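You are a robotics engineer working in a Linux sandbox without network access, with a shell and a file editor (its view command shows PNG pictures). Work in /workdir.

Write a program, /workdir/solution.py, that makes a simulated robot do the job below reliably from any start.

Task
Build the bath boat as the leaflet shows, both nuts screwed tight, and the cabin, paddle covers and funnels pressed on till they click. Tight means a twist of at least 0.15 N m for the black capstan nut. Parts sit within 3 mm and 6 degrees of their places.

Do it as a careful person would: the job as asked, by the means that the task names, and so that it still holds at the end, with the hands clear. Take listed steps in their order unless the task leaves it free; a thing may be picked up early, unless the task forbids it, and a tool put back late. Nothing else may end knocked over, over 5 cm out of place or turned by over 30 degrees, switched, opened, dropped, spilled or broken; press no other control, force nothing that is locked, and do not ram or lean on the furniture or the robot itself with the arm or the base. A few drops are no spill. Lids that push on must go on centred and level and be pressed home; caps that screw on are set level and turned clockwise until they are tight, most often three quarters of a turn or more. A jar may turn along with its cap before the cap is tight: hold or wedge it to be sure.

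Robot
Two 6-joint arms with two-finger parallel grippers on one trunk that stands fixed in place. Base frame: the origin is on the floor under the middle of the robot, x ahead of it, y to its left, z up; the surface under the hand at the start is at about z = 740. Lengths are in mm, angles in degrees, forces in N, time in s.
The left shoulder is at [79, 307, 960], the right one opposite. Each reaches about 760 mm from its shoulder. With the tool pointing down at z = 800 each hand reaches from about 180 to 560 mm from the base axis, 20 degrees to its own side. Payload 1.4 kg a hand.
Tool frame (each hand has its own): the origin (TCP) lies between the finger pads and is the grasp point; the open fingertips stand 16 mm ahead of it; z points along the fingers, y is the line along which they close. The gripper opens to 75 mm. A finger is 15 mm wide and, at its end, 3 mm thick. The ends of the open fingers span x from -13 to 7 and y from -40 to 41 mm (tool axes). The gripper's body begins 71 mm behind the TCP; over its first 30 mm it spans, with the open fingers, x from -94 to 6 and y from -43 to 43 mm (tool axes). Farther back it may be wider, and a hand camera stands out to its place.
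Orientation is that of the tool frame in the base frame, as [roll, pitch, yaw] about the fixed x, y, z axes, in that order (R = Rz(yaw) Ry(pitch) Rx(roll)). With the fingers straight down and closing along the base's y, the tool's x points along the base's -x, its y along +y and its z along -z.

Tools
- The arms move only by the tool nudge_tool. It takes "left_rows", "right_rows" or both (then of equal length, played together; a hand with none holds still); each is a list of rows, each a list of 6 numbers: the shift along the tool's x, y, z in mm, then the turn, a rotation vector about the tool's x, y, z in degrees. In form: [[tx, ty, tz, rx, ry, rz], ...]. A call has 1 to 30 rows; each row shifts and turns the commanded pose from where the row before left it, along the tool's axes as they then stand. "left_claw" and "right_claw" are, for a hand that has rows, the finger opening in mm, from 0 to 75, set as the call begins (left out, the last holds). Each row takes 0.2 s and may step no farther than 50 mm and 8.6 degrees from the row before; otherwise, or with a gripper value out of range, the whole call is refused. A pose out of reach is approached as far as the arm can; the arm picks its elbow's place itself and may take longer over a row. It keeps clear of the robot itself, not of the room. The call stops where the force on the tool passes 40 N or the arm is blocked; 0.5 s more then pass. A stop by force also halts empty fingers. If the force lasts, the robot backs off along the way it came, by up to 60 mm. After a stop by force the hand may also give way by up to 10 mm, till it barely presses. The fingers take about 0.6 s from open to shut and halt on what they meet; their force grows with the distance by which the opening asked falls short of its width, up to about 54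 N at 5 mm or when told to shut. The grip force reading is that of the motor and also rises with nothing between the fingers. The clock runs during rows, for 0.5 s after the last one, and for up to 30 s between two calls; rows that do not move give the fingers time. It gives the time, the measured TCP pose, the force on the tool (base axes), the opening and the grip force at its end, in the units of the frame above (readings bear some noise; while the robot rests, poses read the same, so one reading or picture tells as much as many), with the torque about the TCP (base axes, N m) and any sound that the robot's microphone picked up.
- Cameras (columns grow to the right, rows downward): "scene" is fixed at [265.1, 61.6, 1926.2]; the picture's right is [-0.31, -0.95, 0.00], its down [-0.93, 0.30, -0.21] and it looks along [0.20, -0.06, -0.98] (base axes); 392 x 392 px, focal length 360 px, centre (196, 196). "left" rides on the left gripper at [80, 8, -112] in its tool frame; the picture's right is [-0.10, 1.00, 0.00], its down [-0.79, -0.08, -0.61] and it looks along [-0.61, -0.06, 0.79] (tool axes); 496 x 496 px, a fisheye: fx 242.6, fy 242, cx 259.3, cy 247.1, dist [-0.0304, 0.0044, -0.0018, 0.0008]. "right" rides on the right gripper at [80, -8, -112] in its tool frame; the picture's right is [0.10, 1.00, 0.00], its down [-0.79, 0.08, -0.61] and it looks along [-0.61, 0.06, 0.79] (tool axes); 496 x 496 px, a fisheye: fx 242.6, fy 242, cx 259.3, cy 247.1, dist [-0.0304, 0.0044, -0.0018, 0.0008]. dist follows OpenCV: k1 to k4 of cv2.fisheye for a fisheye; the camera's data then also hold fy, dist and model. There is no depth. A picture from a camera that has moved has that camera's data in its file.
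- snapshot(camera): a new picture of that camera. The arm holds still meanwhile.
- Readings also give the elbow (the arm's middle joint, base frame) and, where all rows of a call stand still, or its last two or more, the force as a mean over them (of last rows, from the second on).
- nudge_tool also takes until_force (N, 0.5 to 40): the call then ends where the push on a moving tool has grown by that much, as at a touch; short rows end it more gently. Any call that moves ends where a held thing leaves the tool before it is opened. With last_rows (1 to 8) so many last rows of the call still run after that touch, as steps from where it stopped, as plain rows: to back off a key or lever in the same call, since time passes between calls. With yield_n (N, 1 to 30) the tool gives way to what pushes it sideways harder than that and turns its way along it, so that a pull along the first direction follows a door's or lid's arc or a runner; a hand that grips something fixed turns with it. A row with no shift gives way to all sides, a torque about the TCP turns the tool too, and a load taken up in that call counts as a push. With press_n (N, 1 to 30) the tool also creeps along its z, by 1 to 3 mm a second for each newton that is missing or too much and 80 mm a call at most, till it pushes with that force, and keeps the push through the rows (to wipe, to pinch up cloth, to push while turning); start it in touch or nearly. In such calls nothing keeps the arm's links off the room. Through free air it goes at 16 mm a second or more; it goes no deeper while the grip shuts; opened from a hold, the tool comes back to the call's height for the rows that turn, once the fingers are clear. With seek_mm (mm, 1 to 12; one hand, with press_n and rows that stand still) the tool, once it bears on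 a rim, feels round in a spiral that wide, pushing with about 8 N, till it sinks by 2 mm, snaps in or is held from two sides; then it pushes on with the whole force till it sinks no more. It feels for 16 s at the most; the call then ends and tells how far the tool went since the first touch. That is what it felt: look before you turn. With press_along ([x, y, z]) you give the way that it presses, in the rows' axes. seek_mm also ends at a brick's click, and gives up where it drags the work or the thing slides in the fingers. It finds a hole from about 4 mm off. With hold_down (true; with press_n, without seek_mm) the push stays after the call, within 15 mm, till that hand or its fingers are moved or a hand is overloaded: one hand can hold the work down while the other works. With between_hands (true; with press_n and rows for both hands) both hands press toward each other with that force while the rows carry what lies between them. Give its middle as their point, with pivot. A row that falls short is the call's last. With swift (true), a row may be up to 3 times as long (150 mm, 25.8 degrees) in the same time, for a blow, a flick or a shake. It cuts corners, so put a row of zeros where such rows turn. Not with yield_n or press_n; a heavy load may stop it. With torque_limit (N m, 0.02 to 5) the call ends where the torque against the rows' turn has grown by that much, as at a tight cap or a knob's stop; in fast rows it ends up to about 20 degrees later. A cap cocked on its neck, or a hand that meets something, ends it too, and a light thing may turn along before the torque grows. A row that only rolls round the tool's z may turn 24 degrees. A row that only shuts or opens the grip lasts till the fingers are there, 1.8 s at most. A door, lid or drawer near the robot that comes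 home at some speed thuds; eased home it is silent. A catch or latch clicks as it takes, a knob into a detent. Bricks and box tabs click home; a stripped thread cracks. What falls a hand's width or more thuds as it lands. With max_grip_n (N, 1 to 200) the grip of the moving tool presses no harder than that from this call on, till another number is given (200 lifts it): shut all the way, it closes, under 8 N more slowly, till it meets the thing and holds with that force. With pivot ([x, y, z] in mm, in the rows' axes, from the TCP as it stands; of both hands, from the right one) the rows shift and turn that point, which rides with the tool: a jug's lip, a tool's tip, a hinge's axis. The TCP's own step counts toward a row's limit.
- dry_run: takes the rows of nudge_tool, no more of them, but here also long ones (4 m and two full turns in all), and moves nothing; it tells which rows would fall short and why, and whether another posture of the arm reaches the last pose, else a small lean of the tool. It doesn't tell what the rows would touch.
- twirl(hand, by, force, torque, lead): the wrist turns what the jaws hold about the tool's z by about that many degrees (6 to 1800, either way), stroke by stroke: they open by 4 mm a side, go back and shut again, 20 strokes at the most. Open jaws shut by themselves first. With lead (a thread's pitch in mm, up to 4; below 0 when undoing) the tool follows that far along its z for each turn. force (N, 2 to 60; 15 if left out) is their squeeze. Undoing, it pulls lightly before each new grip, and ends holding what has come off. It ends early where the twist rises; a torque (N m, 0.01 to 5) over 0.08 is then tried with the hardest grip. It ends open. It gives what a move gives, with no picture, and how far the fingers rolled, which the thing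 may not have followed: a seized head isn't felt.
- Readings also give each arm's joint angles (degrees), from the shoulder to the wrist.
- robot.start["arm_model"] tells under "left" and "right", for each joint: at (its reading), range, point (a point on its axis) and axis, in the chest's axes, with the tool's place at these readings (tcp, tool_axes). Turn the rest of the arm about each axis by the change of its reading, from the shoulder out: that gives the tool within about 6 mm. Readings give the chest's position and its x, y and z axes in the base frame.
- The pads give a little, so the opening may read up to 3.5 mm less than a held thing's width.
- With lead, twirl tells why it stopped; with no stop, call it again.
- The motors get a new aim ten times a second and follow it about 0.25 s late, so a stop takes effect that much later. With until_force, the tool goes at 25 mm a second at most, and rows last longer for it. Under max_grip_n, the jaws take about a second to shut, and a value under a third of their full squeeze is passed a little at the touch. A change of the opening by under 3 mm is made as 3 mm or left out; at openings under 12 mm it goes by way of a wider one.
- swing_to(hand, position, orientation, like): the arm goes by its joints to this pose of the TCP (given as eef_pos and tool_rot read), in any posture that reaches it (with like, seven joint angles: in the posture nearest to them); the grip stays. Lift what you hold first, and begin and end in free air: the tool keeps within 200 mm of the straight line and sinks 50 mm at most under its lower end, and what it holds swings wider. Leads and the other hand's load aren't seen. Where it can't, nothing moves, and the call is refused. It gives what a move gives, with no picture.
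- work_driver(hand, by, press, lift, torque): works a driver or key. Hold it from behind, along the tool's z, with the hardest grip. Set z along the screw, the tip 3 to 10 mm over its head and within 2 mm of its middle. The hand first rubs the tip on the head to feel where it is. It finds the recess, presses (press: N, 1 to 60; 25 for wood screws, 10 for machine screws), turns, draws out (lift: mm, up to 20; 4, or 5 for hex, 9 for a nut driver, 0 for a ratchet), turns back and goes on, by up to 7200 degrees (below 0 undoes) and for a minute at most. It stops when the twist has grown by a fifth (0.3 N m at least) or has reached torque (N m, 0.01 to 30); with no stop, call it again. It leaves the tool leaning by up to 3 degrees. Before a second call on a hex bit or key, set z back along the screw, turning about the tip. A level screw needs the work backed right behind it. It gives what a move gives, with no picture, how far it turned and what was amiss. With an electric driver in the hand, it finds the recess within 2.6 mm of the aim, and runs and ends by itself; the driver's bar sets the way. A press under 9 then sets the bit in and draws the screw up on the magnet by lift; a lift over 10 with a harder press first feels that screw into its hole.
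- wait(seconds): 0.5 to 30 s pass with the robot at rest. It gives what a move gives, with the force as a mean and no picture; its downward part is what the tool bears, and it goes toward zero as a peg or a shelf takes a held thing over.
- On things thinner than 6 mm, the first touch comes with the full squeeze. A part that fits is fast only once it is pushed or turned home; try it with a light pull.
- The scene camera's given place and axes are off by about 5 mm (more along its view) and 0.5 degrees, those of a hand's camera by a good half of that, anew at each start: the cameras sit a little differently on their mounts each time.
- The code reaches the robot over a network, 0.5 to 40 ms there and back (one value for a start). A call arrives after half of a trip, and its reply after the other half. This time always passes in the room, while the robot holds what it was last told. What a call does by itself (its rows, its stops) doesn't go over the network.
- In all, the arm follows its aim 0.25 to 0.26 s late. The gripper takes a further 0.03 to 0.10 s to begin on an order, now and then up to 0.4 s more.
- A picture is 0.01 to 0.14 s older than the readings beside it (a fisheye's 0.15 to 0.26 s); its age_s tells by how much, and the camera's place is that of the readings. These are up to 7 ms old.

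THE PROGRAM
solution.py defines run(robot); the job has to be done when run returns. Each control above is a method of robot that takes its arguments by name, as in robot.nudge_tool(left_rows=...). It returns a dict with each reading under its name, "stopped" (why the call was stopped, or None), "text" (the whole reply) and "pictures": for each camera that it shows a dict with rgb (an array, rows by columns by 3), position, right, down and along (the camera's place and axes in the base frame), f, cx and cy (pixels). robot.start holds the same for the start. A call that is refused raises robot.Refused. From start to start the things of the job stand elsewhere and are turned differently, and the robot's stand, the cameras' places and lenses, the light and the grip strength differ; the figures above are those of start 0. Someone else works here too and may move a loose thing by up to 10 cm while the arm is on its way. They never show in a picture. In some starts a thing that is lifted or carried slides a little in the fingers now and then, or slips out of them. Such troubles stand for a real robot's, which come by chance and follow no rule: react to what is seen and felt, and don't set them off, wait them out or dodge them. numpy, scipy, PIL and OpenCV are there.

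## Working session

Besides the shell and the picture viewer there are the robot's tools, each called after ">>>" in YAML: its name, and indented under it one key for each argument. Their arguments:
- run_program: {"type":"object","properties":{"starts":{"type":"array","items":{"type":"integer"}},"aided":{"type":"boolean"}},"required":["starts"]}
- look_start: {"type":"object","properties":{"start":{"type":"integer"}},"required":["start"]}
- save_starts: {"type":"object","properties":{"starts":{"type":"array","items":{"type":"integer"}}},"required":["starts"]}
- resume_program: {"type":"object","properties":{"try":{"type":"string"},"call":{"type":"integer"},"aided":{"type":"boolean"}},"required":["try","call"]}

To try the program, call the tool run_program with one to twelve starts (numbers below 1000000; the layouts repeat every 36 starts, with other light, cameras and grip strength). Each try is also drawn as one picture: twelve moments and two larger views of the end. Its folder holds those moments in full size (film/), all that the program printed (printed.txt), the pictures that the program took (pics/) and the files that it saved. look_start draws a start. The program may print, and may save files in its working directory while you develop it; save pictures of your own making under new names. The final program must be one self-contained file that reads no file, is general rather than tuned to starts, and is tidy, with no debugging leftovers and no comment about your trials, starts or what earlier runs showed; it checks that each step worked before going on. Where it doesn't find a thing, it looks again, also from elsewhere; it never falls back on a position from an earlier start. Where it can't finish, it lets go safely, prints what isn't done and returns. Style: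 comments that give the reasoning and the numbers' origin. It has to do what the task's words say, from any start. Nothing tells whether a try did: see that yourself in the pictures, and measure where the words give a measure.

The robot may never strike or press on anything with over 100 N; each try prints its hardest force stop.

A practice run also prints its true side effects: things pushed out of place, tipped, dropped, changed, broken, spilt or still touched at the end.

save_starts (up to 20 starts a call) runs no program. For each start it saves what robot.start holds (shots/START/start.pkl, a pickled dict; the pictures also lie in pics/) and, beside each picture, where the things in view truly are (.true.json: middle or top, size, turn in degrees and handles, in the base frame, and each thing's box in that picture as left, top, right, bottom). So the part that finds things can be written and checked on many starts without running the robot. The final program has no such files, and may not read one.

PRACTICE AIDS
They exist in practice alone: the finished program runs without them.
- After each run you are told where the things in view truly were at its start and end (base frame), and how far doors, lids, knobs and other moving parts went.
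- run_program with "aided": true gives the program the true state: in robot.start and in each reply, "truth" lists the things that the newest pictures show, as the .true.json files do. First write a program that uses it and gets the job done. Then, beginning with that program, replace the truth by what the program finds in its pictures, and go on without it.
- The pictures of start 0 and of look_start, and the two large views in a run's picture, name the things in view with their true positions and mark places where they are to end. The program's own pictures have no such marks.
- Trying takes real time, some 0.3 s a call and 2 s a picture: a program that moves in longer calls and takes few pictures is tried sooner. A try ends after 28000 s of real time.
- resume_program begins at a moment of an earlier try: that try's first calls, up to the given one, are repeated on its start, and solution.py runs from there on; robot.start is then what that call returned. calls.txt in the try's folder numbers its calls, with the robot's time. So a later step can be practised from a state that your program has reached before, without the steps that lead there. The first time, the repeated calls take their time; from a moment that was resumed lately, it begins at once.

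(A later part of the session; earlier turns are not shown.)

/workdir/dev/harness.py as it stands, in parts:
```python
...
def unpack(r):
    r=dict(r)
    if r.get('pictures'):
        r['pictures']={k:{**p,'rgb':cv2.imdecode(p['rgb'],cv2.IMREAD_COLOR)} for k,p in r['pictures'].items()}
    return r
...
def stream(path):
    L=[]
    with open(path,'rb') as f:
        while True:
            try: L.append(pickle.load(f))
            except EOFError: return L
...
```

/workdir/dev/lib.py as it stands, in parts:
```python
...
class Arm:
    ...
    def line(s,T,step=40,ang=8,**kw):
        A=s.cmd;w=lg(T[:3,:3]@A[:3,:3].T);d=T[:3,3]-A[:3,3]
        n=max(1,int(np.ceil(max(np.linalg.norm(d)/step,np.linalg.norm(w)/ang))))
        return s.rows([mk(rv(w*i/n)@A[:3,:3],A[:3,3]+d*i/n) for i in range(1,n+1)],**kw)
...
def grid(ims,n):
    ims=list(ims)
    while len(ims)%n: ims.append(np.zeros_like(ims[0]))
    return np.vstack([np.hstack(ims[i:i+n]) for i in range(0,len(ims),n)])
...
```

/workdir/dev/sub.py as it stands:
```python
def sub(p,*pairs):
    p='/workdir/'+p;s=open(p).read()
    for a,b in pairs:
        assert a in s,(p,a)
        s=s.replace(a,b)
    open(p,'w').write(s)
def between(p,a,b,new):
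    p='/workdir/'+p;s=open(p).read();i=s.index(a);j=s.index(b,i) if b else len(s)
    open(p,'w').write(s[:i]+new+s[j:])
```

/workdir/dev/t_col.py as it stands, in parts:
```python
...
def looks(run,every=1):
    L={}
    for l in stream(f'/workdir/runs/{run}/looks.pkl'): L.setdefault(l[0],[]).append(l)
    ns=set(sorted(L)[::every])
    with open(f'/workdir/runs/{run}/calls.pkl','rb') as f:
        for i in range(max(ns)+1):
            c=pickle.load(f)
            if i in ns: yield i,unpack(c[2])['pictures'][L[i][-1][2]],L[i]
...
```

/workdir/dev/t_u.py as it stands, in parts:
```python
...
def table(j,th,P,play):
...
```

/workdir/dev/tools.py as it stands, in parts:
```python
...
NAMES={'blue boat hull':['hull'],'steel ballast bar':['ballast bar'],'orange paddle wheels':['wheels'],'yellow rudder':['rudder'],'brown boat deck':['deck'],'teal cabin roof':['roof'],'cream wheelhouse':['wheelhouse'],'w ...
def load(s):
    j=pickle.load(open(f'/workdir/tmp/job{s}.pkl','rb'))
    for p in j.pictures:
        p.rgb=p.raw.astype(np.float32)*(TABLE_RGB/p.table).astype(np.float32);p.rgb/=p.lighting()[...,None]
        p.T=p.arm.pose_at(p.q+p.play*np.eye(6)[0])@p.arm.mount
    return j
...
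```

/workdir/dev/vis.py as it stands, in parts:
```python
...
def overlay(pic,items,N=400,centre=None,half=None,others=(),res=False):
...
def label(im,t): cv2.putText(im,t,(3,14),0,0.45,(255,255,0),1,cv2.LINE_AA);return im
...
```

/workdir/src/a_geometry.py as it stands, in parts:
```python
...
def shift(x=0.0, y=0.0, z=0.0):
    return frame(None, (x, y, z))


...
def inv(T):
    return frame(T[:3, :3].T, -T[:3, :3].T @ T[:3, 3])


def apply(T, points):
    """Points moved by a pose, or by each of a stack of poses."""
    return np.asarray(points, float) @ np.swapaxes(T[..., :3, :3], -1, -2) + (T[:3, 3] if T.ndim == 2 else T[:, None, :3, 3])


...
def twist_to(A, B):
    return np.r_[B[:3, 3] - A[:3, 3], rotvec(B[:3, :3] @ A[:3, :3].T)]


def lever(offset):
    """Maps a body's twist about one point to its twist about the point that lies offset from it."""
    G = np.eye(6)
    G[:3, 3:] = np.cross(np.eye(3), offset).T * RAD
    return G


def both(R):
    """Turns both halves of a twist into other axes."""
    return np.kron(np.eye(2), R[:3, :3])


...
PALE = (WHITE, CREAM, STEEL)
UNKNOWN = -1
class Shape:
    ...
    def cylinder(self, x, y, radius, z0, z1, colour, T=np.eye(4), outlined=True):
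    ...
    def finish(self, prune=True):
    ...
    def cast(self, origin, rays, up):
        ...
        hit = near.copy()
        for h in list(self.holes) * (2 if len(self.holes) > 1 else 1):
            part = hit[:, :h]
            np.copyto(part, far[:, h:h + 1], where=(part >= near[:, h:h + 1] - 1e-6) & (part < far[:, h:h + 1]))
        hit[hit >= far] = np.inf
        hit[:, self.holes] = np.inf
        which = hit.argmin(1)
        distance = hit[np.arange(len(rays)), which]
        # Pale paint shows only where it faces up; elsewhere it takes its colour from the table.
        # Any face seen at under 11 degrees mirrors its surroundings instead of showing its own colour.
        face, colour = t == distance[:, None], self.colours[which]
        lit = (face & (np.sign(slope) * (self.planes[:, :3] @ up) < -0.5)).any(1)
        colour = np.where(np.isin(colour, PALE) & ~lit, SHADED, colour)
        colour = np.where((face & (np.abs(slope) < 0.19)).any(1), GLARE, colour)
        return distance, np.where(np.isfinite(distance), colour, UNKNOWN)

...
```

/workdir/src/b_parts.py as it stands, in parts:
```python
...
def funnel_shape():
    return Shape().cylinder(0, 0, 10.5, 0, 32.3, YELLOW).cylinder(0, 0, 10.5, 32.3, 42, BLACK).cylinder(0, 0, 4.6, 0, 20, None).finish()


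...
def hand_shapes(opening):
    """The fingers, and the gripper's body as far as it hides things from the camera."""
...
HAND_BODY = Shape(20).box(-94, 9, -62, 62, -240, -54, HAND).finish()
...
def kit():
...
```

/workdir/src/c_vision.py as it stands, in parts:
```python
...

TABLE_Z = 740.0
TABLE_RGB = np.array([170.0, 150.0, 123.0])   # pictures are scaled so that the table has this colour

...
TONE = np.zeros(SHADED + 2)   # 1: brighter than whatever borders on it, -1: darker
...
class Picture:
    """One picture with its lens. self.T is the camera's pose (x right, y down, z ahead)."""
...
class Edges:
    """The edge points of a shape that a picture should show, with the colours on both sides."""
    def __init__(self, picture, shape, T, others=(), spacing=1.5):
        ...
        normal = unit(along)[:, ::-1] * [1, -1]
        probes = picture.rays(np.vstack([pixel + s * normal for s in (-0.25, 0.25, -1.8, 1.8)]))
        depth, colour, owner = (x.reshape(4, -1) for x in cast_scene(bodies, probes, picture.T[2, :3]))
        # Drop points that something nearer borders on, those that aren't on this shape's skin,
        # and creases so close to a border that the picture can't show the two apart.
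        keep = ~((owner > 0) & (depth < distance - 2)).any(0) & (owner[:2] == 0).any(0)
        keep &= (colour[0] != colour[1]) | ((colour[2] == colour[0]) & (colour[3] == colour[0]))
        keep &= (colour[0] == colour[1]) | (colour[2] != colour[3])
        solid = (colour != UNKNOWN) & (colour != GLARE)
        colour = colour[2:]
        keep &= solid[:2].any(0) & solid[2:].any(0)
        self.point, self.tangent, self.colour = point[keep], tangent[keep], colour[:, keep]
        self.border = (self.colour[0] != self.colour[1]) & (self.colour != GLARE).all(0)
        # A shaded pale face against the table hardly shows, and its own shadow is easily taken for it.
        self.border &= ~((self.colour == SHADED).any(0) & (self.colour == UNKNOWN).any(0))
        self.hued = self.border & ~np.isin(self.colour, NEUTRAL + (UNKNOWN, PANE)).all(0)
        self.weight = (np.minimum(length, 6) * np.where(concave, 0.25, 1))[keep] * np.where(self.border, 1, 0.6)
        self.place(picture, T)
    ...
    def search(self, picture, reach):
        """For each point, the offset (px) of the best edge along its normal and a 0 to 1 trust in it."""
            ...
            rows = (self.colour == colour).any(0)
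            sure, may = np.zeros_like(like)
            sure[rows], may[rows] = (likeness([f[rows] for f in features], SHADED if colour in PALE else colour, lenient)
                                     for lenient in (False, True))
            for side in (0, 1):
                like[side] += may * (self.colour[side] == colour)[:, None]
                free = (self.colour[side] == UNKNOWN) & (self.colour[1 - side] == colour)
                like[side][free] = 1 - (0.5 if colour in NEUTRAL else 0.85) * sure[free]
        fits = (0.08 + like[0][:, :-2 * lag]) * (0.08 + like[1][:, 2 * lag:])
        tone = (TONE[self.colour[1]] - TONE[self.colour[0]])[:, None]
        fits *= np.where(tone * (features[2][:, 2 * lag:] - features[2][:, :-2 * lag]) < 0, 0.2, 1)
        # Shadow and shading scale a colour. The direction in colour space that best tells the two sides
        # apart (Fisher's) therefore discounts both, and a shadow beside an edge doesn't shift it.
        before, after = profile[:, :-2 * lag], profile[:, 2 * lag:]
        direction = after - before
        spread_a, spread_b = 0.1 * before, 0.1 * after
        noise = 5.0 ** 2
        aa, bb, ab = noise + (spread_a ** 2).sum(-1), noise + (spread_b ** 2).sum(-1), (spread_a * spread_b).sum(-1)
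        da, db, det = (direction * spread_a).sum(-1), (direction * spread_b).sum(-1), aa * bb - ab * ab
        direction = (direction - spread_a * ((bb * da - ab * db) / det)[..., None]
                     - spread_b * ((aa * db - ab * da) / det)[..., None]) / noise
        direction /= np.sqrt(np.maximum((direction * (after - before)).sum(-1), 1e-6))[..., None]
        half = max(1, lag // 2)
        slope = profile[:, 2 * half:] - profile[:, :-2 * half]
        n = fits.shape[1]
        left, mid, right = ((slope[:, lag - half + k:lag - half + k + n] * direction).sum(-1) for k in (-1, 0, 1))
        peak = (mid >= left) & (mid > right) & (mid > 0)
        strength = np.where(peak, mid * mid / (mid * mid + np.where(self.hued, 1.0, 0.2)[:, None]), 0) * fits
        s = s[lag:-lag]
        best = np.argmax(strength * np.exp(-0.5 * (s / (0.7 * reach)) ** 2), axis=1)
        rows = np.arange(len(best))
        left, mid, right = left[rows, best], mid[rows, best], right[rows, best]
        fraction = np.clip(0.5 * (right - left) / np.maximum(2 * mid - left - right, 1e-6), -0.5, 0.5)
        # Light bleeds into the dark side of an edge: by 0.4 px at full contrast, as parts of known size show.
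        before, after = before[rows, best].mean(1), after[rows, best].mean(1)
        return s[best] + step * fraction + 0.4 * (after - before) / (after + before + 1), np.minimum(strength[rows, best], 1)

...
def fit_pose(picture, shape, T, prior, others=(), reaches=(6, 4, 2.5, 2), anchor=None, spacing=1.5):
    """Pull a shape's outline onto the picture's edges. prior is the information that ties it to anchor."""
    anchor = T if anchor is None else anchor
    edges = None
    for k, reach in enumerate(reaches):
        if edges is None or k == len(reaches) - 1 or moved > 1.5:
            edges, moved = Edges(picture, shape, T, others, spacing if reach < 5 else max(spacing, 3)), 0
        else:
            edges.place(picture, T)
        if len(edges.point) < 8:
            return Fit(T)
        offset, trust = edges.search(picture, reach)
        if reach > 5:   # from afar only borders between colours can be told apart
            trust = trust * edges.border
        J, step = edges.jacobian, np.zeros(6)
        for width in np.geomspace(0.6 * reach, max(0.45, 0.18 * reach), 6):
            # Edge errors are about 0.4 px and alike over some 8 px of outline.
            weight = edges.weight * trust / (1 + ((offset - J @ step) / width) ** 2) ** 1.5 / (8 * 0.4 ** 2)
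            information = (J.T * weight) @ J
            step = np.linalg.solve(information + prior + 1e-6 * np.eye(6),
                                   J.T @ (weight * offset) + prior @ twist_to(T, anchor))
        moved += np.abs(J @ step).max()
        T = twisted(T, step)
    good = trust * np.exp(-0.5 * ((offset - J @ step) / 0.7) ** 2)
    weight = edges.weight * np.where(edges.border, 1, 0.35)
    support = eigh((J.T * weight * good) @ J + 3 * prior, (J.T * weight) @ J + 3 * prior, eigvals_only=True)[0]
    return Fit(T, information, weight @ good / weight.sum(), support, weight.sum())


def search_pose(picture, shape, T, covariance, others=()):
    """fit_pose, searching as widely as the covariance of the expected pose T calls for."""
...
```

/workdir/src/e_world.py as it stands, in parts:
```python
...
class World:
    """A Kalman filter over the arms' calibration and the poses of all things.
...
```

View /workdir/tmp/m.png

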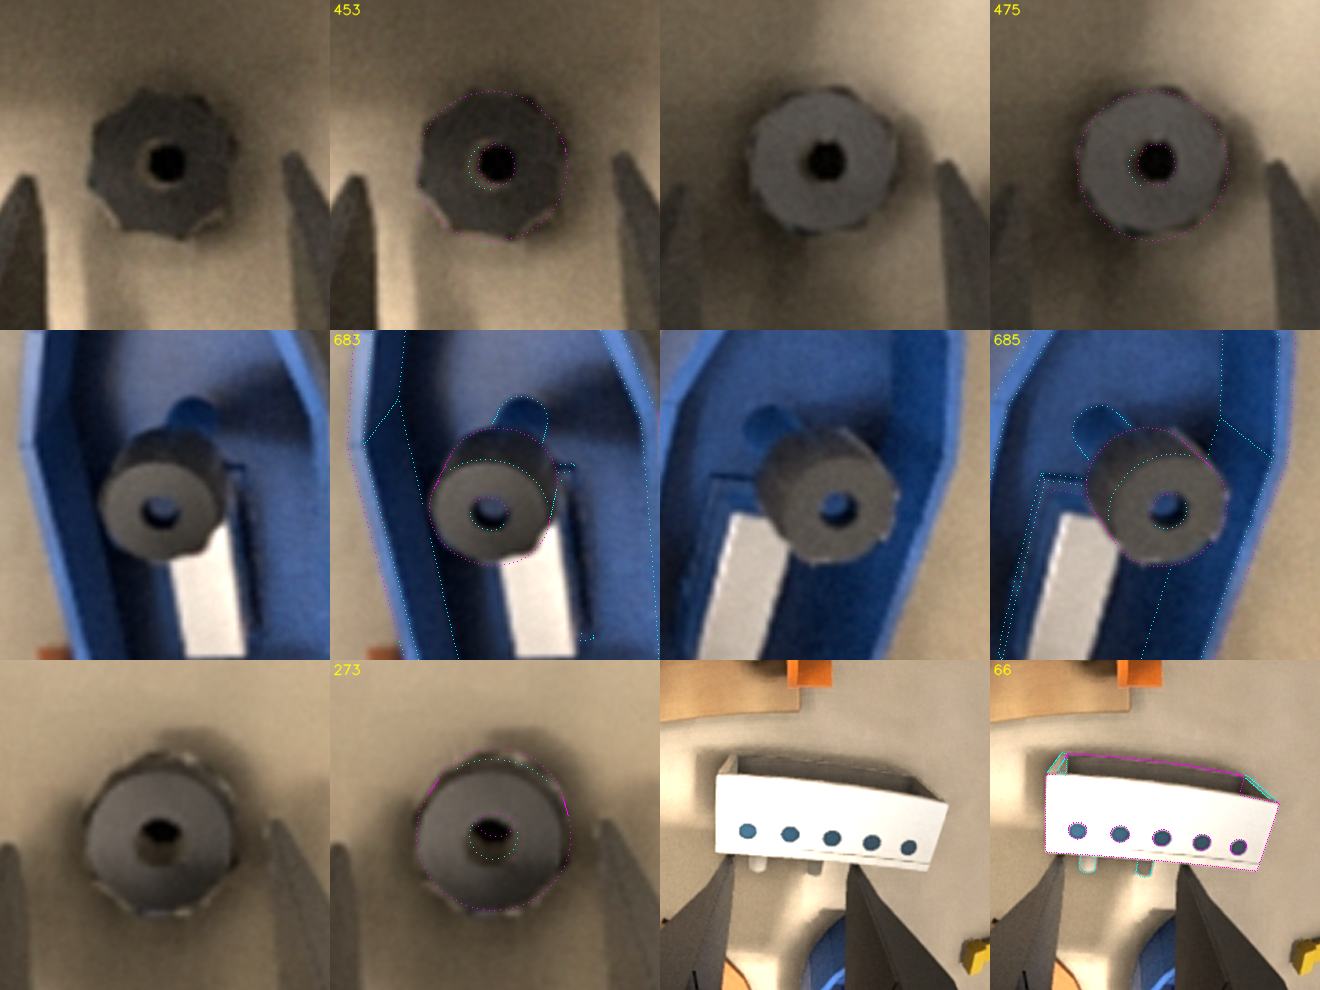

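```bash
cd /workdir/dev && export OMP_NUM_THREADS=1 && cat t_sc.py vis.py; ls -la ../runs/026_start0 | head -12; du -sh ../runs/026_start0/pics; python3 - <<'E'
from tools import *
with open('/workdir/runs/026_start0/calls.pkl','rb') as f:
    for i in range(206): n,kw,r=pickle.load(f)
print(r['truth'][:2]);print({k:v for k,v in r['pictures']['right'].items() if k!='rgb'})
E
```

```text
# scores at logged poses (right) and 4 mm off (wrong)
from t_col import *
import os
def data():
    f='/workdir/tmp/sc.pkl'
    if os.path.exists(f): return pickle.load(open(f,'rb'))
    D=[]
    for run,e in (('019_start9',3),('022_start9',2),('023_start9',4),('014_start4',2)):
        try: D+=[(run,i,d,ls) for i,d,ls in looks(run,e)]
        except Exception as x: print(run,x)
    pickle.dump(D,open(f,'wb'));return D
def score(p,shape,T,others): return fit_pose(p,shape,T,np.diag(1/np.array([.3,.3,.6,.4,.4,.3])**2),others,(2,2))
if __name__=='__main__':
  S={};usual=TABLE_RGB;rng=np.random.default_rng(0)
  for run,i,d,ls in data():
    _,T,side,mount,op,_,_,_,_,poses=ls[-1];p=Picture(d,usual);usual=p.table;p.T=T
    for l in ls:
        n=l[5];others=[(hand_shapes(op),inv(mount)),(HAND_BODY,inv(mount))]+[(K[k].shape,poses[k]) for k in poses if k!=n]
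        if run[:3]=='023' and 'nut' in n and i>25: continue
        f=score(p,K[n].shape,l[6],others)
        if f.length<50: continue
        a=rng.uniform(0,6.3);w=score(p,K[n].shape,inv(T)@shift(4*np.cos(a),4*np.sin(a))@T@l[6],others)
        S.setdefault(n.split()[-1]+('^' if (T@l[6])[2,3]>783 else ''),[]).append((f.score,f.support,w.score,w.support,i))
  for n,v in S.items():
    v=np.array(v);print(f'{n:9s}{len(v):3d} right',v[:,:2].mean(0),'min',v[:,:2].min(0),int(v[v[:,0].argmin(),4]),'wrong',v[:,2:4].mean(0),'max',v[:,2:4].max(0))
import sys;sys.path[:0]=['/workdir/src','/workdir/dev']
from c_vision import *
import pickle,json,time
np.set_printoptions(precision=2, suppress=True, linewidth=170)
def overlay(pic,items,N=400,centre=None,half=None,others=(),res=False):
    Es=[Edges(pic,s,T,[x for x in list(items)+list(others) if x[0] is not s or x[1] is not T],1.0) for s,T in items]
    if centre is None:
        px=np.vstack([e.pixel for e in Es]+([] if len(Es[0].pixel) else [np.array([[0,0],[495,495.]])]));centre=(px.min(0)+px.max(0))/2;half=(px.max(0)-px.min(0)).max()/2+10
    k=N/(2*half);M=np.array([[k,0,N/2-k*centre[0]],[0,k,N/2-k*centre[1]]])
    im=cv2.warpAffine(np.clip(pic.rgb*1.15,0,255).astype(np.uint8),M,(N,N),flags=cv2.INTER_CUBIC)
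    for e in Es:
        for p,b in zip(e.pixel@M[:,:2].T+M[:,2],e.border):
            x,y=int(round(p[0])),int(round(p[1]))
            if 0<=x<N and 0<=y<N: im[y,x]=(255,0,255) if b else (0,255,255)
    return im
def grid(ims,n):
    ims=list(ims)
    while len(ims)%n: ims.append(np.zeros_like(ims[0]))
    return np.vstack([np.hstack(ims[i:i+n]) for i in range(0,len(ims),n)])
def out(im,name='m'): cv2.imwrite(f'/workdir/tmp/{name}.png',np.ascontiguousarray(im[:,:,::-1]))
def label(im,t): cv2.putText(im,t,(3,14),0,0.45,(255,255,0),1,cv2.LINE_AA);return im
def truth(s):
    th={}
    for c in ['scene','left','right']:
        for t in json.load(open(f'/workdir/shots/{s}/pics/000_{c}.true.json'))['things']: th[(t['name'],tuple(t['centre']))]=t
    return [th[k] for k in sorted(th)]
total 119080
drwxr-xr-x  4 agent agent     4096 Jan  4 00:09 .
drwxr-xr-x 47 agent agent     4096 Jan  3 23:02 ..
-rw-r--r--  1 agent agent 99083231 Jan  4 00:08 calls.pkl
-rw-r--r--  1 agent agent    25349 Jan  1  1970 calls.txt
drwxr-xr-x  2 agent agent     4096 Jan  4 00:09 film
-rw-r--r--  1 agent agent  1060817 Jan  1  1970 film.png
-rw-r--r--  1 agent agent    36106 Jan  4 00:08 log.txt
-rw-r--r--  1 agent agent  2194226 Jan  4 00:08 looks.pkl
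drwxr-xr-x  2 agent agent    20480 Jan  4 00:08 pics
-rw-r--r--  1 agent agent      121 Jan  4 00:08 printed.txt
-rw-r--r--  1 agent agent   116524 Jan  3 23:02 solution.py
88M	../runs/026_start0/pics
[{'name': 'blue boat hull', 'centre': [402.0, -3.0, 770.0], 'size': [334.0, 74.0, 60.0], 'yaw': 80.0, 'tilt': 0, 'foot_top_z': [740.0, 800.0]}, {'name': 'steel ballast bar', 'centre': [411.0, 41.0, 763.0], 'size': [50.0, 18.0, 20.0], 'yaw': 81.0, 'tilt': 1, 'foot_top_z': [753.0, 774.0]}]
{'position': array([398.9, -44.3, 882.1]), 'right': array([-1.  ,  0.02, -0.07]), 'down': array([-0.04,  0.66,  0.75]), 'along': array([ 0.06,  0.75, -0.66]), 'f': 242.6, 'cx': 259.3, 'cy': 247.1, 'fy': 242.0, 'dist': array([-0.03,  0.  , -0.  ,  0.  ]), 'model': 'fisheye', 'age_s': 0.246}
```

```bash
cd /workdir/dev && export OMP_NUM_THREADS=1 && cat > ds.py <<'E'
# index of recorded looks with truth: python3 ds.py RUNPREFIX
from tools import *
import glob,os
K={t.name:t for t in kit()}
def index(run):
    f=f'/workdir/tmp/ix_{run}.pkl'
    if os.path.exists(f): return pickle.load(open(f,'rb'))
    L={}
    for l in stream(f'/workdir/runs/{run}/looks.pkl'): L.setdefault(l[0],[]).append(l)
    D=[];i=-1
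    with open(f'/workdir/runs/{run}/calls.pkl','rb') as g:
        while True:
            pos=g.tell();i+=1
            try: n,kw,r=pickle.load(g)
            except EOFError: break
            if i in L: D.append(dict(run=run,n=i,pos=pos,looks=L[i],truth=r.get('truth') or []))
    pickle.dump(D,open(f,'wb'));return D
def picture(d):
    _,T,side,mount,op,_,_,_,_,poses=d['looks'][-1][:10]
    with open(f"/workdir/runs/{d['run']}/calls.pkl",'rb') as g: g.seek(d['pos']);r=unpack(pickle.load(g)[2])
    st=pickle.load(open(sorted(glob.glob(f"/workdir/runs/{d['run']}/state*.pkl"))[0],'rb'))
    p=Picture(r['pictures'][side],st['table'][side]);p.T=T
    p.hand=[(hand_shapes(op),inv(mount)),(HAND_BODY,inv(mount))];p.poses=poses;p.mount=mount
    return p
def true_of(d,name):
    _,T,side,mount,op,_,_,_,_,poses=d['looks'][-1][:10]
    est=apply(T@poses[name],K[name].shape.middle)
    c=[t for t in d['truth'] if name in NAMES.get(t['name'],())]
    return (min(c,key=lambda t:np.linalg.norm(t['centre']-est)),est) if c else (None,est)
def held(d,name):
    _,T,side,mount,op,_,_,_,_,poses=d['looks'][-1][:10]
    return d['looks'][0][5]==name and any(abs(op-p[2])<3 and np.linalg.norm(apply(mount@poses[name],p[0])-[0,0,10])<14 for p in K[name].pinches)
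def runs(prefix): return [os.path.basename(x) for x in sorted(glob.glob(f'/workdir/runs/{prefix}*'))]
if __name__=='__main__':
  for run in runs(sys.argv[1]):
    last=None;o=[]
    for d in index(run):
        name=d['looks'][0][5]
        if not held(d,name): last=None;continue
        t,est=true_of(d,name)
        if t is None: continue
        l=d['looks'][-1];tool=l[1]@inv(l[3]);p=apply(inv(tool),t['centre']);E=l[3]@l[9][name]
        if last is not None and last[0]==name:
            dE=twist_to(last[2],E);dm=apply(E,K[name].shape.middle)-apply(last[2],K[name].shape.middle)
            if np.linalg.norm(dm)>1.5 or abs(dE[4])>3: print(run[4:],d['n'],name,'est',dm.round(1),dE[3:].round(1),'true',(p-last[1]).round(0),'tilt',last[3],t['tilt'])
        last=name,p,E,t['tilt']
E
python3 ds.py 026 | grep -v 'start3 1[5-9]\|start3 2\|start1 2[3-9]'; python3 ds.py 022; python3 ds.py 019
```

```text
start0 154 wheels est [ 0.6  0.1 -1. ] [-0.  11.9 -0.1] true [ 1. -0. -2.] tilt 16 19
start0 201 ballast bar est [-2.6  0.4  4.6] [-1.  -2.9  0.9] true [0. 1. 0.] tilt 5 3
start0 252 deck est [-0.2 -0.1 -1.1] [ 0.6 -6.3  0.3] true [ 1. -0. -3.] tilt 1 2
start0 439 second nut est [-1.2 -0.   2.9] [-0.3  4.8  0.1] true [  8. -15.   2.] tilt 1 1
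start0 682 green cover est [0.5 0.  2.4] [-0.1  3.  -0.3] true [ 0. -0.  2.] tilt 1 2
start0 688 green cover est [-1.   0.   1.2] [ 0.4 -1.   0.3] true [-0.  1. -0.] tilt 1 3
start1 159 wheels est [ 0.2 -0.   0.3] [ 0.  -3.7 -0.1] true [-2. -0. -1.] tilt 15 14
start1 161 wheels est [-0.5  0.  -0.3] [-0.   4.8 -0.1] true [-0.  0. -1.] tilt 14 16
start1 228 ballast bar est [-2.5 -0.  -6.6] [ 1.9 24.  -0. ] true [ 2. -2. -1.] tilt 1 1
start5 162 wheels est [-0.1 -0.  -1.2] [0.  4.5 0.2] true [ 1. -1.  0.] tilt 15 15
start5 181 ballast bar est [-8.   0.7  6.5] [-1.1  8.1  0.1] true [ 1. -1. -2.] tilt 0 2
start7 169 wheels est [-0.5 -0.  -2.1] [-0.1  6.  -0.4] true [-1.  0. -1.] tilt 16 15
start7 171 wheels est [ 0.5  0.  -0.5] [-0.  13.3 -0. ] true [ 1.  0. -2.] tilt 15 18
```

```bash
cd /workdir/dev && export OMP_NUM_THREADS=1 && cat > t_acc.py <<'E'
# acceptance of right fits and of fits where the thing isn't
from ds import *
def samples(prefix,per=14):
    f=f'/workdir/tmp/acc{prefix}.pkl'
    if os.path.exists(f): return pickle.load(open(f,'rb'))
    S={}
    for run in runs(prefix):
        for d in index(run):
            for l in d['looks']:
                name=l[5];t,est=true_of(d,name)
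                if t is None or np.linalg.norm((t['centre']-est)*[1,1,5])>16 or (name=='wheels' and run[-1]=='3'): continue
                if name=='ballast bar' and run[:3]=='026' and (run[-1]=='1' and d['n']>227 or run[-1]=='5' and d['n']>180 or run[-1]=='0' and d['n']>198): continue
                kind=name.split()[-1]+('H' if held(d,name) else 'T' if len(d['looks'])==1 and l[1][2,3]>0 and name!='hull' else 'B')
                S.setdefault(kind,[]).append((l[7],d,name))
    out={}
    for k,v in S.items():
        v.sort(key=lambda x:x[0]);v=[x for x in v if x[0]>0.15]
        out[k]=[v[i][1:] for i in sorted(set((np.linspace(0,1,per)**1.7*(len(v)-1)).astype(int)))] if v else []
    pickle.dump(out,open(f,'wb'));return out
def cov(p,T,kind,shape,mm,deg):
    if kind[-1]=='H': G=both(inv(p.mount))@lever((p.mount@T)[:3,3]-[0,0,9])*(np.repeat([mm,deg],3)*[1,.1,1,.15,1,.15])
    else: W=p.T@T;G=both(inv(p.T))@lever(W[:3,3]-apply(W,shape.middle))*(np.repeat([mm,deg],3)*[1,1,0,0,0,1])
    return G@G.T
def observe(p,shape,T,kind,others):
    base=np.diag(World.FIT_ERROR**2)+(0 if kind[-1]=='H' else np.diag([1,1,1,.06,.06,.06]))
    ups=[(.7,.8),(3,6)] if kind[-1]=='H' else [(2,2),(8,10)]
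    fits=[search_pose(p,shape,T,base+cov(p,T,kind,shape,*u),others) for u in ups]
    return max(enumerate(fits),key=lambda o:o[1].score+.5*o[1].support-.1*o[0])[1]
if __name__=='__main__':
  S=samples(sys.argv[1]);rng=np.random.default_rng(0);R={}
  for kind,v in sorted(S.items()):
    if sys.argv[2:] and not any(a in kind for a in sys.argv[2:]): continue
    pos,neg=[],[]
    for d,name in v:
        p=picture(d);shape=K[name].shape;T=p.poses[name];others=p.hand+[(K[k].shape,P) for k,P in p.poses.items() if k!=name]
        def err(f): return np.linalg.norm(apply(f.T,shape.middle)-apply(T,shape.middle))
        f=observe(p,shape,T,kind,others)
        if f.length<40: continue
        pos.append((f.score,f.support,getattr(f,'cover',0),err(f),d['n'],int(d['run'].split('start')[1])))
        if kind[-1]!='H':
            for r in (14,30,70):
                a=rng.uniform(0,6.3);f=observe(p,shape,inv(p.T)@shift(r*np.cos(a),r*np.sin(a))@p.T@T,kind,others)
                if err(f)>4 and f.length>25: neg.append((f.score,f.support,getattr(f,'cover',0),err(f)))
    if not pos: continue
    pos=np.array(pos);neg=np.array(neg).reshape(-1,4);R[kind]=pos,neg;w=pos[np.argmin(pos[:,0]+.5*pos[:,1])]
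    m=lambda a:np.sort(a[:,0]+.5*a[:,1])
    print(f'{kind:12s}{len(pos):3d} med {np.median(pos[:,0]):.2f}/{np.median(pos[:,1]):.2f} worst {w[0]:.2f}/{w[1]:.2f} @{w[5]:.0f}#{w[4]:.0f} low',m(pos)[:3],f'err {pos[:,3].max():.1f}','neg',len(neg),m(neg)[::-1][:4],flush=True)
  pickle.dump(R,open('/workdir/tmp/accR.pkl','wb'))
E
time python3 t_acc.py 026
```

```text
barB          3 med 0.75/0.29 worst 0.72/0.26 @7#214 low [0.85 0.89 1.44] err 0.9 neg 5 [0.87 0.61 0.6  0.37]
barH         11 med 0.52/0.33 worst 0.42/0.12 @7#205 low [0.48 0.6  0.62] err 0.9 neg 0 []
barT         12 med 0.50/0.40 worst 0.31/0.28 @1#184 low [0.45 0.52 0.59] err 1.5 neg 31 [0.49 0.47 0.43 0.4 ]
cabinB        8 med 0.59/0.47 worst 0.43/0.28 @0#835 low [0.57 0.6  0.61] err 0.4 neg 19 [0.43 0.4  0.31 0.27]
cabinH       12 med 0.72/0.59 worst 0.49/0.21 @1#74 low [0.59 0.62 0.84] err 0.4 neg 0 []
cabinT       12 med 0.62/0.49 worst 0.37/0.31 @5#656 low [0.53 0.64 0.68] err 5.1 neg 29 [0.76 0.72 0.59 0.55]
coverB       10 med 0.83/0.70 worst 0.63/0.40 @5#772 low [0.83 0.94 0.95] err 0.6 neg 13 [0.76 0.33 0.17 0.17]
coverH       14 med 0.83/0.75 worst 0.52/0.44 @0#797 low [0.74 0.79 0.88] err 0.3 neg 0 []
coverT       12 med 0.87/0.78 worst 0.84/0.68 @5#743 low [1.18 1.22 1.25] err 0.7 neg 16 [0.35 0.26 0.19 0.09]
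deckB        14 med 0.84/0.63 worst 0.77/0.62 @0#292 low [1.08 1.1  1.1 ] err 0.4 neg 21 [0.93 0.81 0.81 0.78]
deckH        13 med 0.84/0.66 worst 0.74/0.55 @0#230 low [1.01 1.02 1.07] err 0.3 neg 0 []
deckT        12 med 0.89/0.72 worst 0.82/0.58 @5#341 low [1.11 1.18 1.19] err 0.2 neg 18 [0.48 0.43 0.39 0.36]
funnelB      10 med 0.50/0.39 worst 0.33/0.24 @5#1035 low [0.45 0.52 0.64] err 1.3 neg 20 [0.73 0.29 0.19 0.19]
funnelH      13 med 0.51/0.33 worst 0.26/0.19 @0#1000 low [0.36 0.37 0.4 ] err 1.0 neg 0 []
funnelT      13 med 0.75/0.65 worst 0.60/0.36 @0#941 low [0.78 0.88 0.95] err 1.2 neg 21 [1.23 0.36 0.33 0.18]
hullB        12 med 0.82/0.51 worst 0.24/0.11 @0#629 low [0.29 0.37 0.52] err 4.9 neg 22 [0.58 0.48 0.4  0.35]
hullH        10 med 0.89/0.71 worst 0.89/0.61 @1#92 low [1.19 1.2  1.2 ] err 0.3 neg 0 []
mastB         2 med 0.85/0.82 worst 0.81/0.78 @0#1108 low [1.19 1.33] err 0.9 neg 4 [0.45 0.15 0.06 0.03]
mastH         8 med 0.80/0.75 worst 0.70/0.70 @0#1100 low [1.05 1.08 1.09] err 0.3 neg 0 []
mastT         4 med 0.88/0.84 worst 0.86/0.83 @0#1090 low [1.27 1.28 1.3 ] err 0.4 neg 6 [0.14 0.14 0.09 0.07]
nutB         10 med 0.37/0.31 worst 0.18/0.13 @2#685 low [0.24 0.31 0.43] err 0.9 neg 20 [0.34 0.2  0.14 0.08]
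nutH         13 med 0.52/0.47 worst 0.43/0.37 @5#431 low [0.62 0.63 0.73] err 0.3 neg 0 []
nutT         13 med 0.61/0.54 worst 0.25/0.19 @2#475 low [0.34 0.46 0.49] err 1.2 neg 23 [0.43 0.42 0.37 0.35]
ringB         2 med 0.77/0.74 worst 0.75/0.73 @0#1087 low [1.12 1.16] err 0.6 neg 6 [0.35 0.18 0.13 0.13]
ringH         6 med 0.66/0.67 worst 0.57/0.62 @0#1076 low [0.88 0.92 0.93] err 0.3 neg 0 []
ringT         4 med 0.67/0.65 worst 0.62/0.56 @0#1068 low [0.89 0.9  1.08] err 0.7 neg 9 [0.3  0.28 0.19 0.19]
roofB        12 med 0.88/0.73 worst 0.57/0.31 @5#1080 low [0.72 0.99 1.13] err 0.9 neg 21 [0.69 0.66 0.51 0.5 ]
roofH         8 med 0.83/0.71 worst 0.69/0.39 @5#896 low [0.88 0.92 1.13] err 0.4 neg 0 []
roofT         7 med 0.92/0.88 worst 0.87/0.70 @5#884 low [1.22 1.24 1.3 ] err 0.3 neg 7 [0.21 0.04 0.03 0.02]
rudderB       6 med 0.84/0.76 worst 0.68/0.63 @1#146 low [1.   1.1  1.17] err 1.0 neg 8 [0.37 0.3  0.29 0.25]
rudderH      13 med 0.80/0.72 worst 0.71/0.42 @0#130 low [0.92 1.08 1.11] err 0.7 neg 0 []
rudderT      13 med 0.77/0.65 worst 0.62/0.47 @1#103 low [0.86 0.99 1.02] err 1.0 neg 21 [0.51 0.48 0.33 0.28]
wheelhouseB   2 med 0.77/0.67 worst 0.72/0.63 @0#1062 low [1.04 1.17] err 0.3 neg 3 [0.38 0.1  0.02]
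wheelhouseH   8 med 0.64/0.36 worst 0.46/0.32 @5#1051 low [0.62 0.79 0.8 ] err 0.4 neg 0 []
wheelhouseT   4 med 0.66/0.56 worst 0.54/0.41 @5#1045 low [0.75 0.91 0.98] err 0.7 neg 7 [0.17 0.08 0.07 0.05]
wheelsB       5 med 0.74/0.61 worst 0.56/0.46 @0#168 low [0.79 0.92 1.08] err 0.4 neg 7 [0.27 0.21 0.06 0.03]
wheelsH      13 med 0.55/0.51 worst 0.47/0.37 @0#156 low [0.66 0.67 0.67] err 0.2 neg 0 []
wheelsT       9 med 0.64/0.56 worst 0.59/0.54 @1#150 low [0.86 0.86 0.89] err 0.5 neg 17 [0.64 0.34 0.26 0.26]
real	1m58.466s
user	1m55.981s
sys	0m0.903s
```

```bash
cd /workdir/dev && export OMP_NUM_THREADS=1 && cat > ed.py <<'E'
# python3 ed.py RUN:n:name ...: edge trust (green good, red untrusted, blue trusted but off)
from ds import *
ims=[];N=430
for a in sys.argv[1:]:
    run,n,key=a.split(':');run=run.replace('_','_start');d=[d for d in index(run) if d['n']==int(n)][0];name=[l[5] for l in d['looks'] if key in l[5]][0]
    p=picture(d);shape=K[name].shape;T=p.poses[name];others=p.hand+[(K[k].shape,P) for k,P in p.poses.items() if k!=name]
    e=Edges(p,shape,T,others);off,trust=e.search(p,2)
    c=(e.pixel.min(0)+e.pixel.max(0))/2;half=np.ptp(e.pixel,axis=0).max()/2+10;im=overlay(p,[],N,c,half);k=N/2/half
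    for px,nm,o,t,b in zip(e.pixel,e.normal,off,trust,e.border):
        q=lambda v:tuple(int(x) for x in (v-c)*k+N/2)
        cv2.circle(im,q(px),1 if b else 0,(int(255*(1-t)),int(255*t),0),-1)
        if t>.3 and abs(o)>.7: cv2.line(im,q(px),q(px+o*nm),(0,90,255))
    ims.append(label(im,a))
out(grid(ims,min(3,len(ims))))
E
python3 ed.py 026_0:1000:fun 026_5:1035:fun 026_5:656:cabin 026_1:74:cabin 026_0:835:cabin 026_0:156:wheels
```

```text
(no output)
```

View /workdir/tmp/m.png

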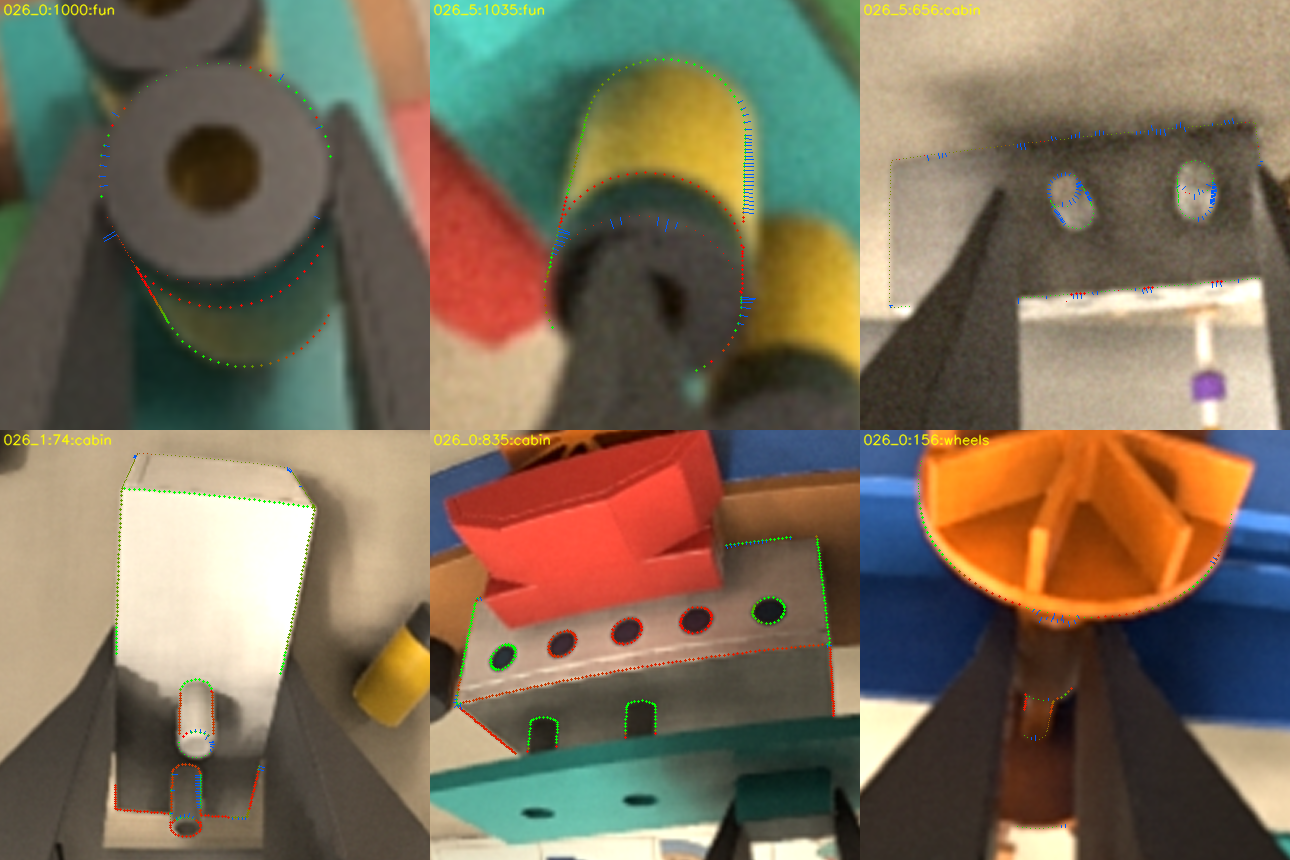

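```bash
cd /workdir/dev && export OMP_NUM_THREADS=1 && cp ../src/c_vision.py ../tmp/c_vision_026.py && python3 - <<'E'
from sub import *
sub('src/b_parts.py',(".cylinder(0, 0, 4.6, 0, 20, None).finish()",".cylinder(0, 0, 4.3, 0, 42, None).finish()"))
sub('src/a_geometry.py',("""        # Pale paint shows only where it faces up; elsewhere it takes its colour from the table.
        # Any face seen at under 11 degrees mirrors its surroundings instead of showing its own colour.
""","""        # Pale paint shows only where it faces up; elsewhere it takes its colour from the table, and steel can't
        # be told from what is around it. Any face seen at under 11 degrees mirrors something.
"""),
("colour = np.where(np.isin(colour, PALE) & ~lit, SHADED, colour)\n        colour = np.where((face & (np.abs(slope) < 0.19)).any(1), GLARE, colour)",
 "colour = np.select([(colour == STEEL) & ~lit, (face & (np.abs(slope) < 0.19)).any(1), np.isin(colour, PALE) & ~lit],\n                           [UNKNOWN, GLARE, SHADED], colour)"))
sub('src/c_vision.py',
("solid = (colour != UNKNOWN) & (colour != GLARE)\n","solid = (colour != UNKNOWN) & (colour != GLARE) & (owner == 0)\n"),
("""        fits = (0.08 + like[0][:, :-2 * lag]) * (0.08 + like[1][:, 2 * lag:])
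        tone = (TONE[self.colour[1]] - TONE[self.colour[0]])[:, None]
        fits *= np.where(tone * (features[2][:, 2 * lag:] - features[2][:, :-2 * lag]) < 0, 0.2, 1)
""","""        fits = (0.08 + like[0][:, :-2 * lag]) * (0.08 + like[1][:, 2 * lag:])
        tone = ((TONE[self.colour[1]] - TONE[self.colour[0]]) * ~self.hued)[:, None]
        fits *= np.where(tone * (features[2][:, 2 * lag:] - features[2][:, :-2 * lag]) < 0, 0.2, 1)
        if reach < 5:   # gloss may falsify any colour, so close by a sharp edge counts for something anyway
            fits = np.minimum(fits + V[0], 1.1)
"""),
("""        strength = np.where(peak, mid * mid / (mid * mid + np.where(self.hued, 1.0, 0.2)[:, None]), 0) * fits
""","""        # Shadows and reflections fade in over many pixels: only the slope beyond that 2 px away counts.
        beside = np.pad(slope, ((0, 0), (half, half), (0, 0)), 'edge')
        sharp = np.maximum(mid - V[1] * np.maximum(np.minimum(*((beside[:, k:k + n] * direction).sum(-1) for k in (0, 2 * lag))), 0), 0)
        strength = np.where(peak, sharp ** 2 / (sharp ** 2 + np.where(self.hued, 1.0, 0.2)[:, None] + V[2] * mid ** 2), 0) * fits
"""),
("good = trust * np.exp(-0.5 * ((offset - J @ step) / 0.7) ** 2)","""allowed = max(0.7, V[3] * picture.focal[0] / np.linalg.norm(apply(T, shape.middle)))   # px; the shapes are good to 0.5 mm
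    good = trust * np.exp(-0.5 * ((offset - J @ step) / allowed) ** 2)"""),
("TABLE_Z = 740.0\n","import os; V = eval(os.environ.get('V', '(0.3, 1, 0.1, 0.5)'))\nTABLE_Z = 740.0\n"),
)
E
cat >> t_acc.py <<'E'
  P=np.vstack([v[0] for k,v in R.items() if k!='hullB']);Ng=np.vstack([v[1] for k,v in R.items() if k not in('deckB','hullB','roofB')]);p,n=P[:,0]+.5*P[:,1],Ng[:,0]+.5*Ng[:,1]
  print('ALL',len(p),len(n),' '.join(f'{t:.2f}:{(p<t).sum()}/{(n>t).sum()}' for t in np.arange(.4,.85,.05)))
E
python3 - <<'E'
import pickle,numpy as np
R=pickle.load(open('/workdir/tmp/accR.pkl','rb'));R={k:v for k,v in R.items() if k[:3] in('bar','cab','fun','nut','whe')}
P=np.vstack([v[0] for k,v in R.items() if k!='hullB']);Ng=np.vstack([v[1] for k,v in R.items() if k not in('deckB','hullB','roofB')]);p,n=P[:,0]+.5*P[:,1],Ng[:,0]+.5*Ng[:,1]
print('OLD',len(p),len(n),' '.join(f'{t:.2f}:{(p<t).sum()}/{(n>t).sum()}' for t in np.arange(.4,.85,.05)))
E
(V="(0.3,1,0.1,0.5)" python3 t_acc.py 026 bar cabin funnel nut whee > ../tmp/v1.txt 2>&1 &); V="(0.3,0,0,0.5)" python3 t_acc.py 026 bar cabin funnel nut whee > ../tmp/v2.txt; sleep 3; cat ../tmp/v1.txt ../tmp/v2.txt
```

```text
OLD 171 202 0.40:6/19 0.45:8/15 0.50:16/10 0.55:20/10 0.60:26/7 0.65:40/5 0.70:52/5 0.75:64/3 0.80:77/2
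barB          3 med 0.84/0.80 worst 0.81/0.73 @7#214 low [1.18 1.24 1.32] err 0.9 neg 5 [0.67 0.55 0.39 0.36]
barH         11 med 0.75/0.74 worst 0.58/0.54 @5#179 low [0.85 0.86 0.97] err 1.2 neg 0 []
barT         12 med 0.60/0.51 worst 0.41/0.38 @1#184 low [0.6  0.71 0.79] err 1.9 neg 32 [0.85 0.59 0.5  0.49]
cabinB        8 med 0.63/0.56 worst 0.37/0.23 @0#879 low [0.49 0.78 0.79] err 0.4 neg 18 [0.43 0.41 0.4  0.38]
cabinH       12 med 0.71/0.63 worst 0.62/0.39 @1#74 low [0.82 0.86 0.91] err 0.5 neg 0 []
cabinT       12 med 0.70/0.58 worst 0.43/0.36 @5#656 low [0.61 0.74 0.81] err 5.2 neg 29 [0.79 0.78 0.65 0.57]
funnelB      10 med 0.52/0.46 worst 0.36/0.34 @5#1035 low [0.53 0.59 0.63] err 1.5 neg 25 [0.82 0.72 0.4  0.36]
funnelH      13 med 0.54/0.48 worst 0.39/0.40 @0#1000 low [0.59 0.62 0.62] err 0.8 neg 0 []
funnelT      13 med 0.65/0.54 worst 0.52/0.33 @0#941 low [0.68 0.77 0.83] err 1.2 neg 19 [0.25 0.25 0.23 0.21]
nutB         10 med 0.54/0.50 worst 0.45/0.43 @2#577 low [0.67 0.73 0.74] err 0.6 neg 20 [0.4  0.24 0.22 0.18]
nutH         13 med 0.61/0.59 worst 0.44/0.40 @5#431 low [0.63 0.74 0.87] err 0.2 neg 0 []
nutT         13 med 0.58/0.51 worst 0.36/0.30 @2#475 low [0.51 0.58 0.59] err 1.2 neg 22 [0.31 0.27 0.25 0.17]
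wheelhouseB   2 med 0.76/0.67 worst 0.71/0.63 @0#1062 low [1.03 1.15] err 0.3 neg 3 [0.44 0.09 0.08]
wheelhouseH   8 med 0.70/0.46 worst 0.56/0.40 @5#1051 low [0.76 0.91 0.92] err 0.2 neg 0 []
wheelhouseT   4 med 0.74/0.66 worst 0.63/0.57 @5#1045 low [0.91 1.04 1.09] err 0.7 neg 7 [0.16 0.13 0.1  0.09]
wheelsB       5 med 0.63/0.56 worst 0.56/0.52 @0#168 low [0.82 0.89 0.91] err 0.4 neg 8 [0.43 0.16 0.15 0.15]
wheelsH      13 med 0.61/0.58 worst 0.48/0.44 @0#160 low [0.7  0.71 0.81] err 0.2 neg 0 []
wheelsT       9 med 0.53/0.48 worst 0.51/0.43 @1#150 low [0.72 0.74 0.75] err 0.2 neg 18 [0.26 0.26 0.22 0.22]
ALL 171 206 0.40:0/28 0.45:0/18 0.50:1/14 0.55:3/11 0.60:9/7 0.65:15/6 0.70:18/5 0.75:32/4 0.80:45/2
barB          3 med 0.95/0.92 worst 0.92/0.84 @7#214 low [1.34 1.4  1.48] err 1.0 neg 6 [0.81 0.68 0.53 0.46]
barH         11 med 0.83/0.82 worst 0.64/0.56 @5#179 low [0.92 0.95 1.11] err 1.2 neg 0 []
barT         12 med 0.71/0.61 worst 0.48/0.43 @1#184 low [0.7  0.81 0.89] err 2.0 neg 33 [0.98 0.71 0.63 0.55]
cabinB        8 med 0.71/0.61 worst 0.51/0.32 @0#879 low [0.67 0.85 0.87] err 0.4 neg 20 [0.51 0.51 0.47 0.46]
cabinH       12 med 0.82/0.70 worst 0.68/0.44 @1#74 low [0.9  0.93 1.05] err 0.5 neg 0 []
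cabinT       12 med 0.78/0.66 worst 0.48/0.40 @5#656 low [0.67 0.82 0.89] err 5.2 neg 29 [0.89 0.84 0.72 0.66]
funnelB      10 med 0.64/0.56 worst 0.51/0.47 @5#1035 low [0.74 0.78 0.85] err 1.6 neg 23 [0.93 0.58 0.49 0.41]
funnelH      13 med 0.64/0.54 worst 0.45/0.44 @0#1000 low [0.67 0.71 0.71] err 1.0 neg 0 []
funnelT      13 med 0.82/0.69 worst 0.65/0.41 @0#941 low [0.86 1.   1.05] err 1.3 neg 18 [0.33 0.31 0.31 0.28]
nutB         10 med 0.68/0.63 worst 0.55/0.52 @2#577 low [0.81 0.85 0.92] err 0.7 neg 20 [0.43 0.27 0.27 0.23]
nutH         13 med 0.69/0.66 worst 0.57/0.51 @5#431 low [0.82 0.92 0.98] err 0.3 neg 0 []
nutT         13 med 0.63/0.57 worst 0.40/0.35 @2#475 low [0.58 0.64 0.66] err 1.2 neg 22 [0.52 0.5  0.39 0.36]
wheelhouseB   2 med 0.84/0.73 worst 0.81/0.72 @0#1062 low [1.17 1.24] err 0.3 neg 3 [0.49 0.12 0.08]
wheelhouseH   8 med 0.77/0.50 worst 0.60/0.44 @5#1051 low [0.82 1.   1.01] err 0.2 neg 0 []
wheelhouseT   4 med 0.80/0.73 worst 0.67/0.61 @5#1045 low [0.98 1.12 1.21] err 0.8 neg 7 [0.49 0.32 0.27 0.17]
wheelsB       5 med 0.84/0.69 worst 0.72/0.68 @0#168 low [1.06 1.13 1.18] err 0.4 neg 7 [0.47 0.2  0.2  0.2 ]
wheelsH      13 med 0.75/0.69 worst 0.64/0.58 @0#156 low [0.93 0.95 1.  ] err 0.3 neg 0 []
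wheelsT       9 med 0.68/0.60 worst 0.63/0.58 @7#159 low [0.93 0.93 0.95] err 0.4 neg 18 [0.32 0.32 0.29 0.27]
ALL 171 206 0.40:0/44 0.45:0/35 0.50:0/22 0.55:0/14 0.60:1/11 0.65:2/9 0.70:7/7 0.75:12/5 0.80:14/5
```

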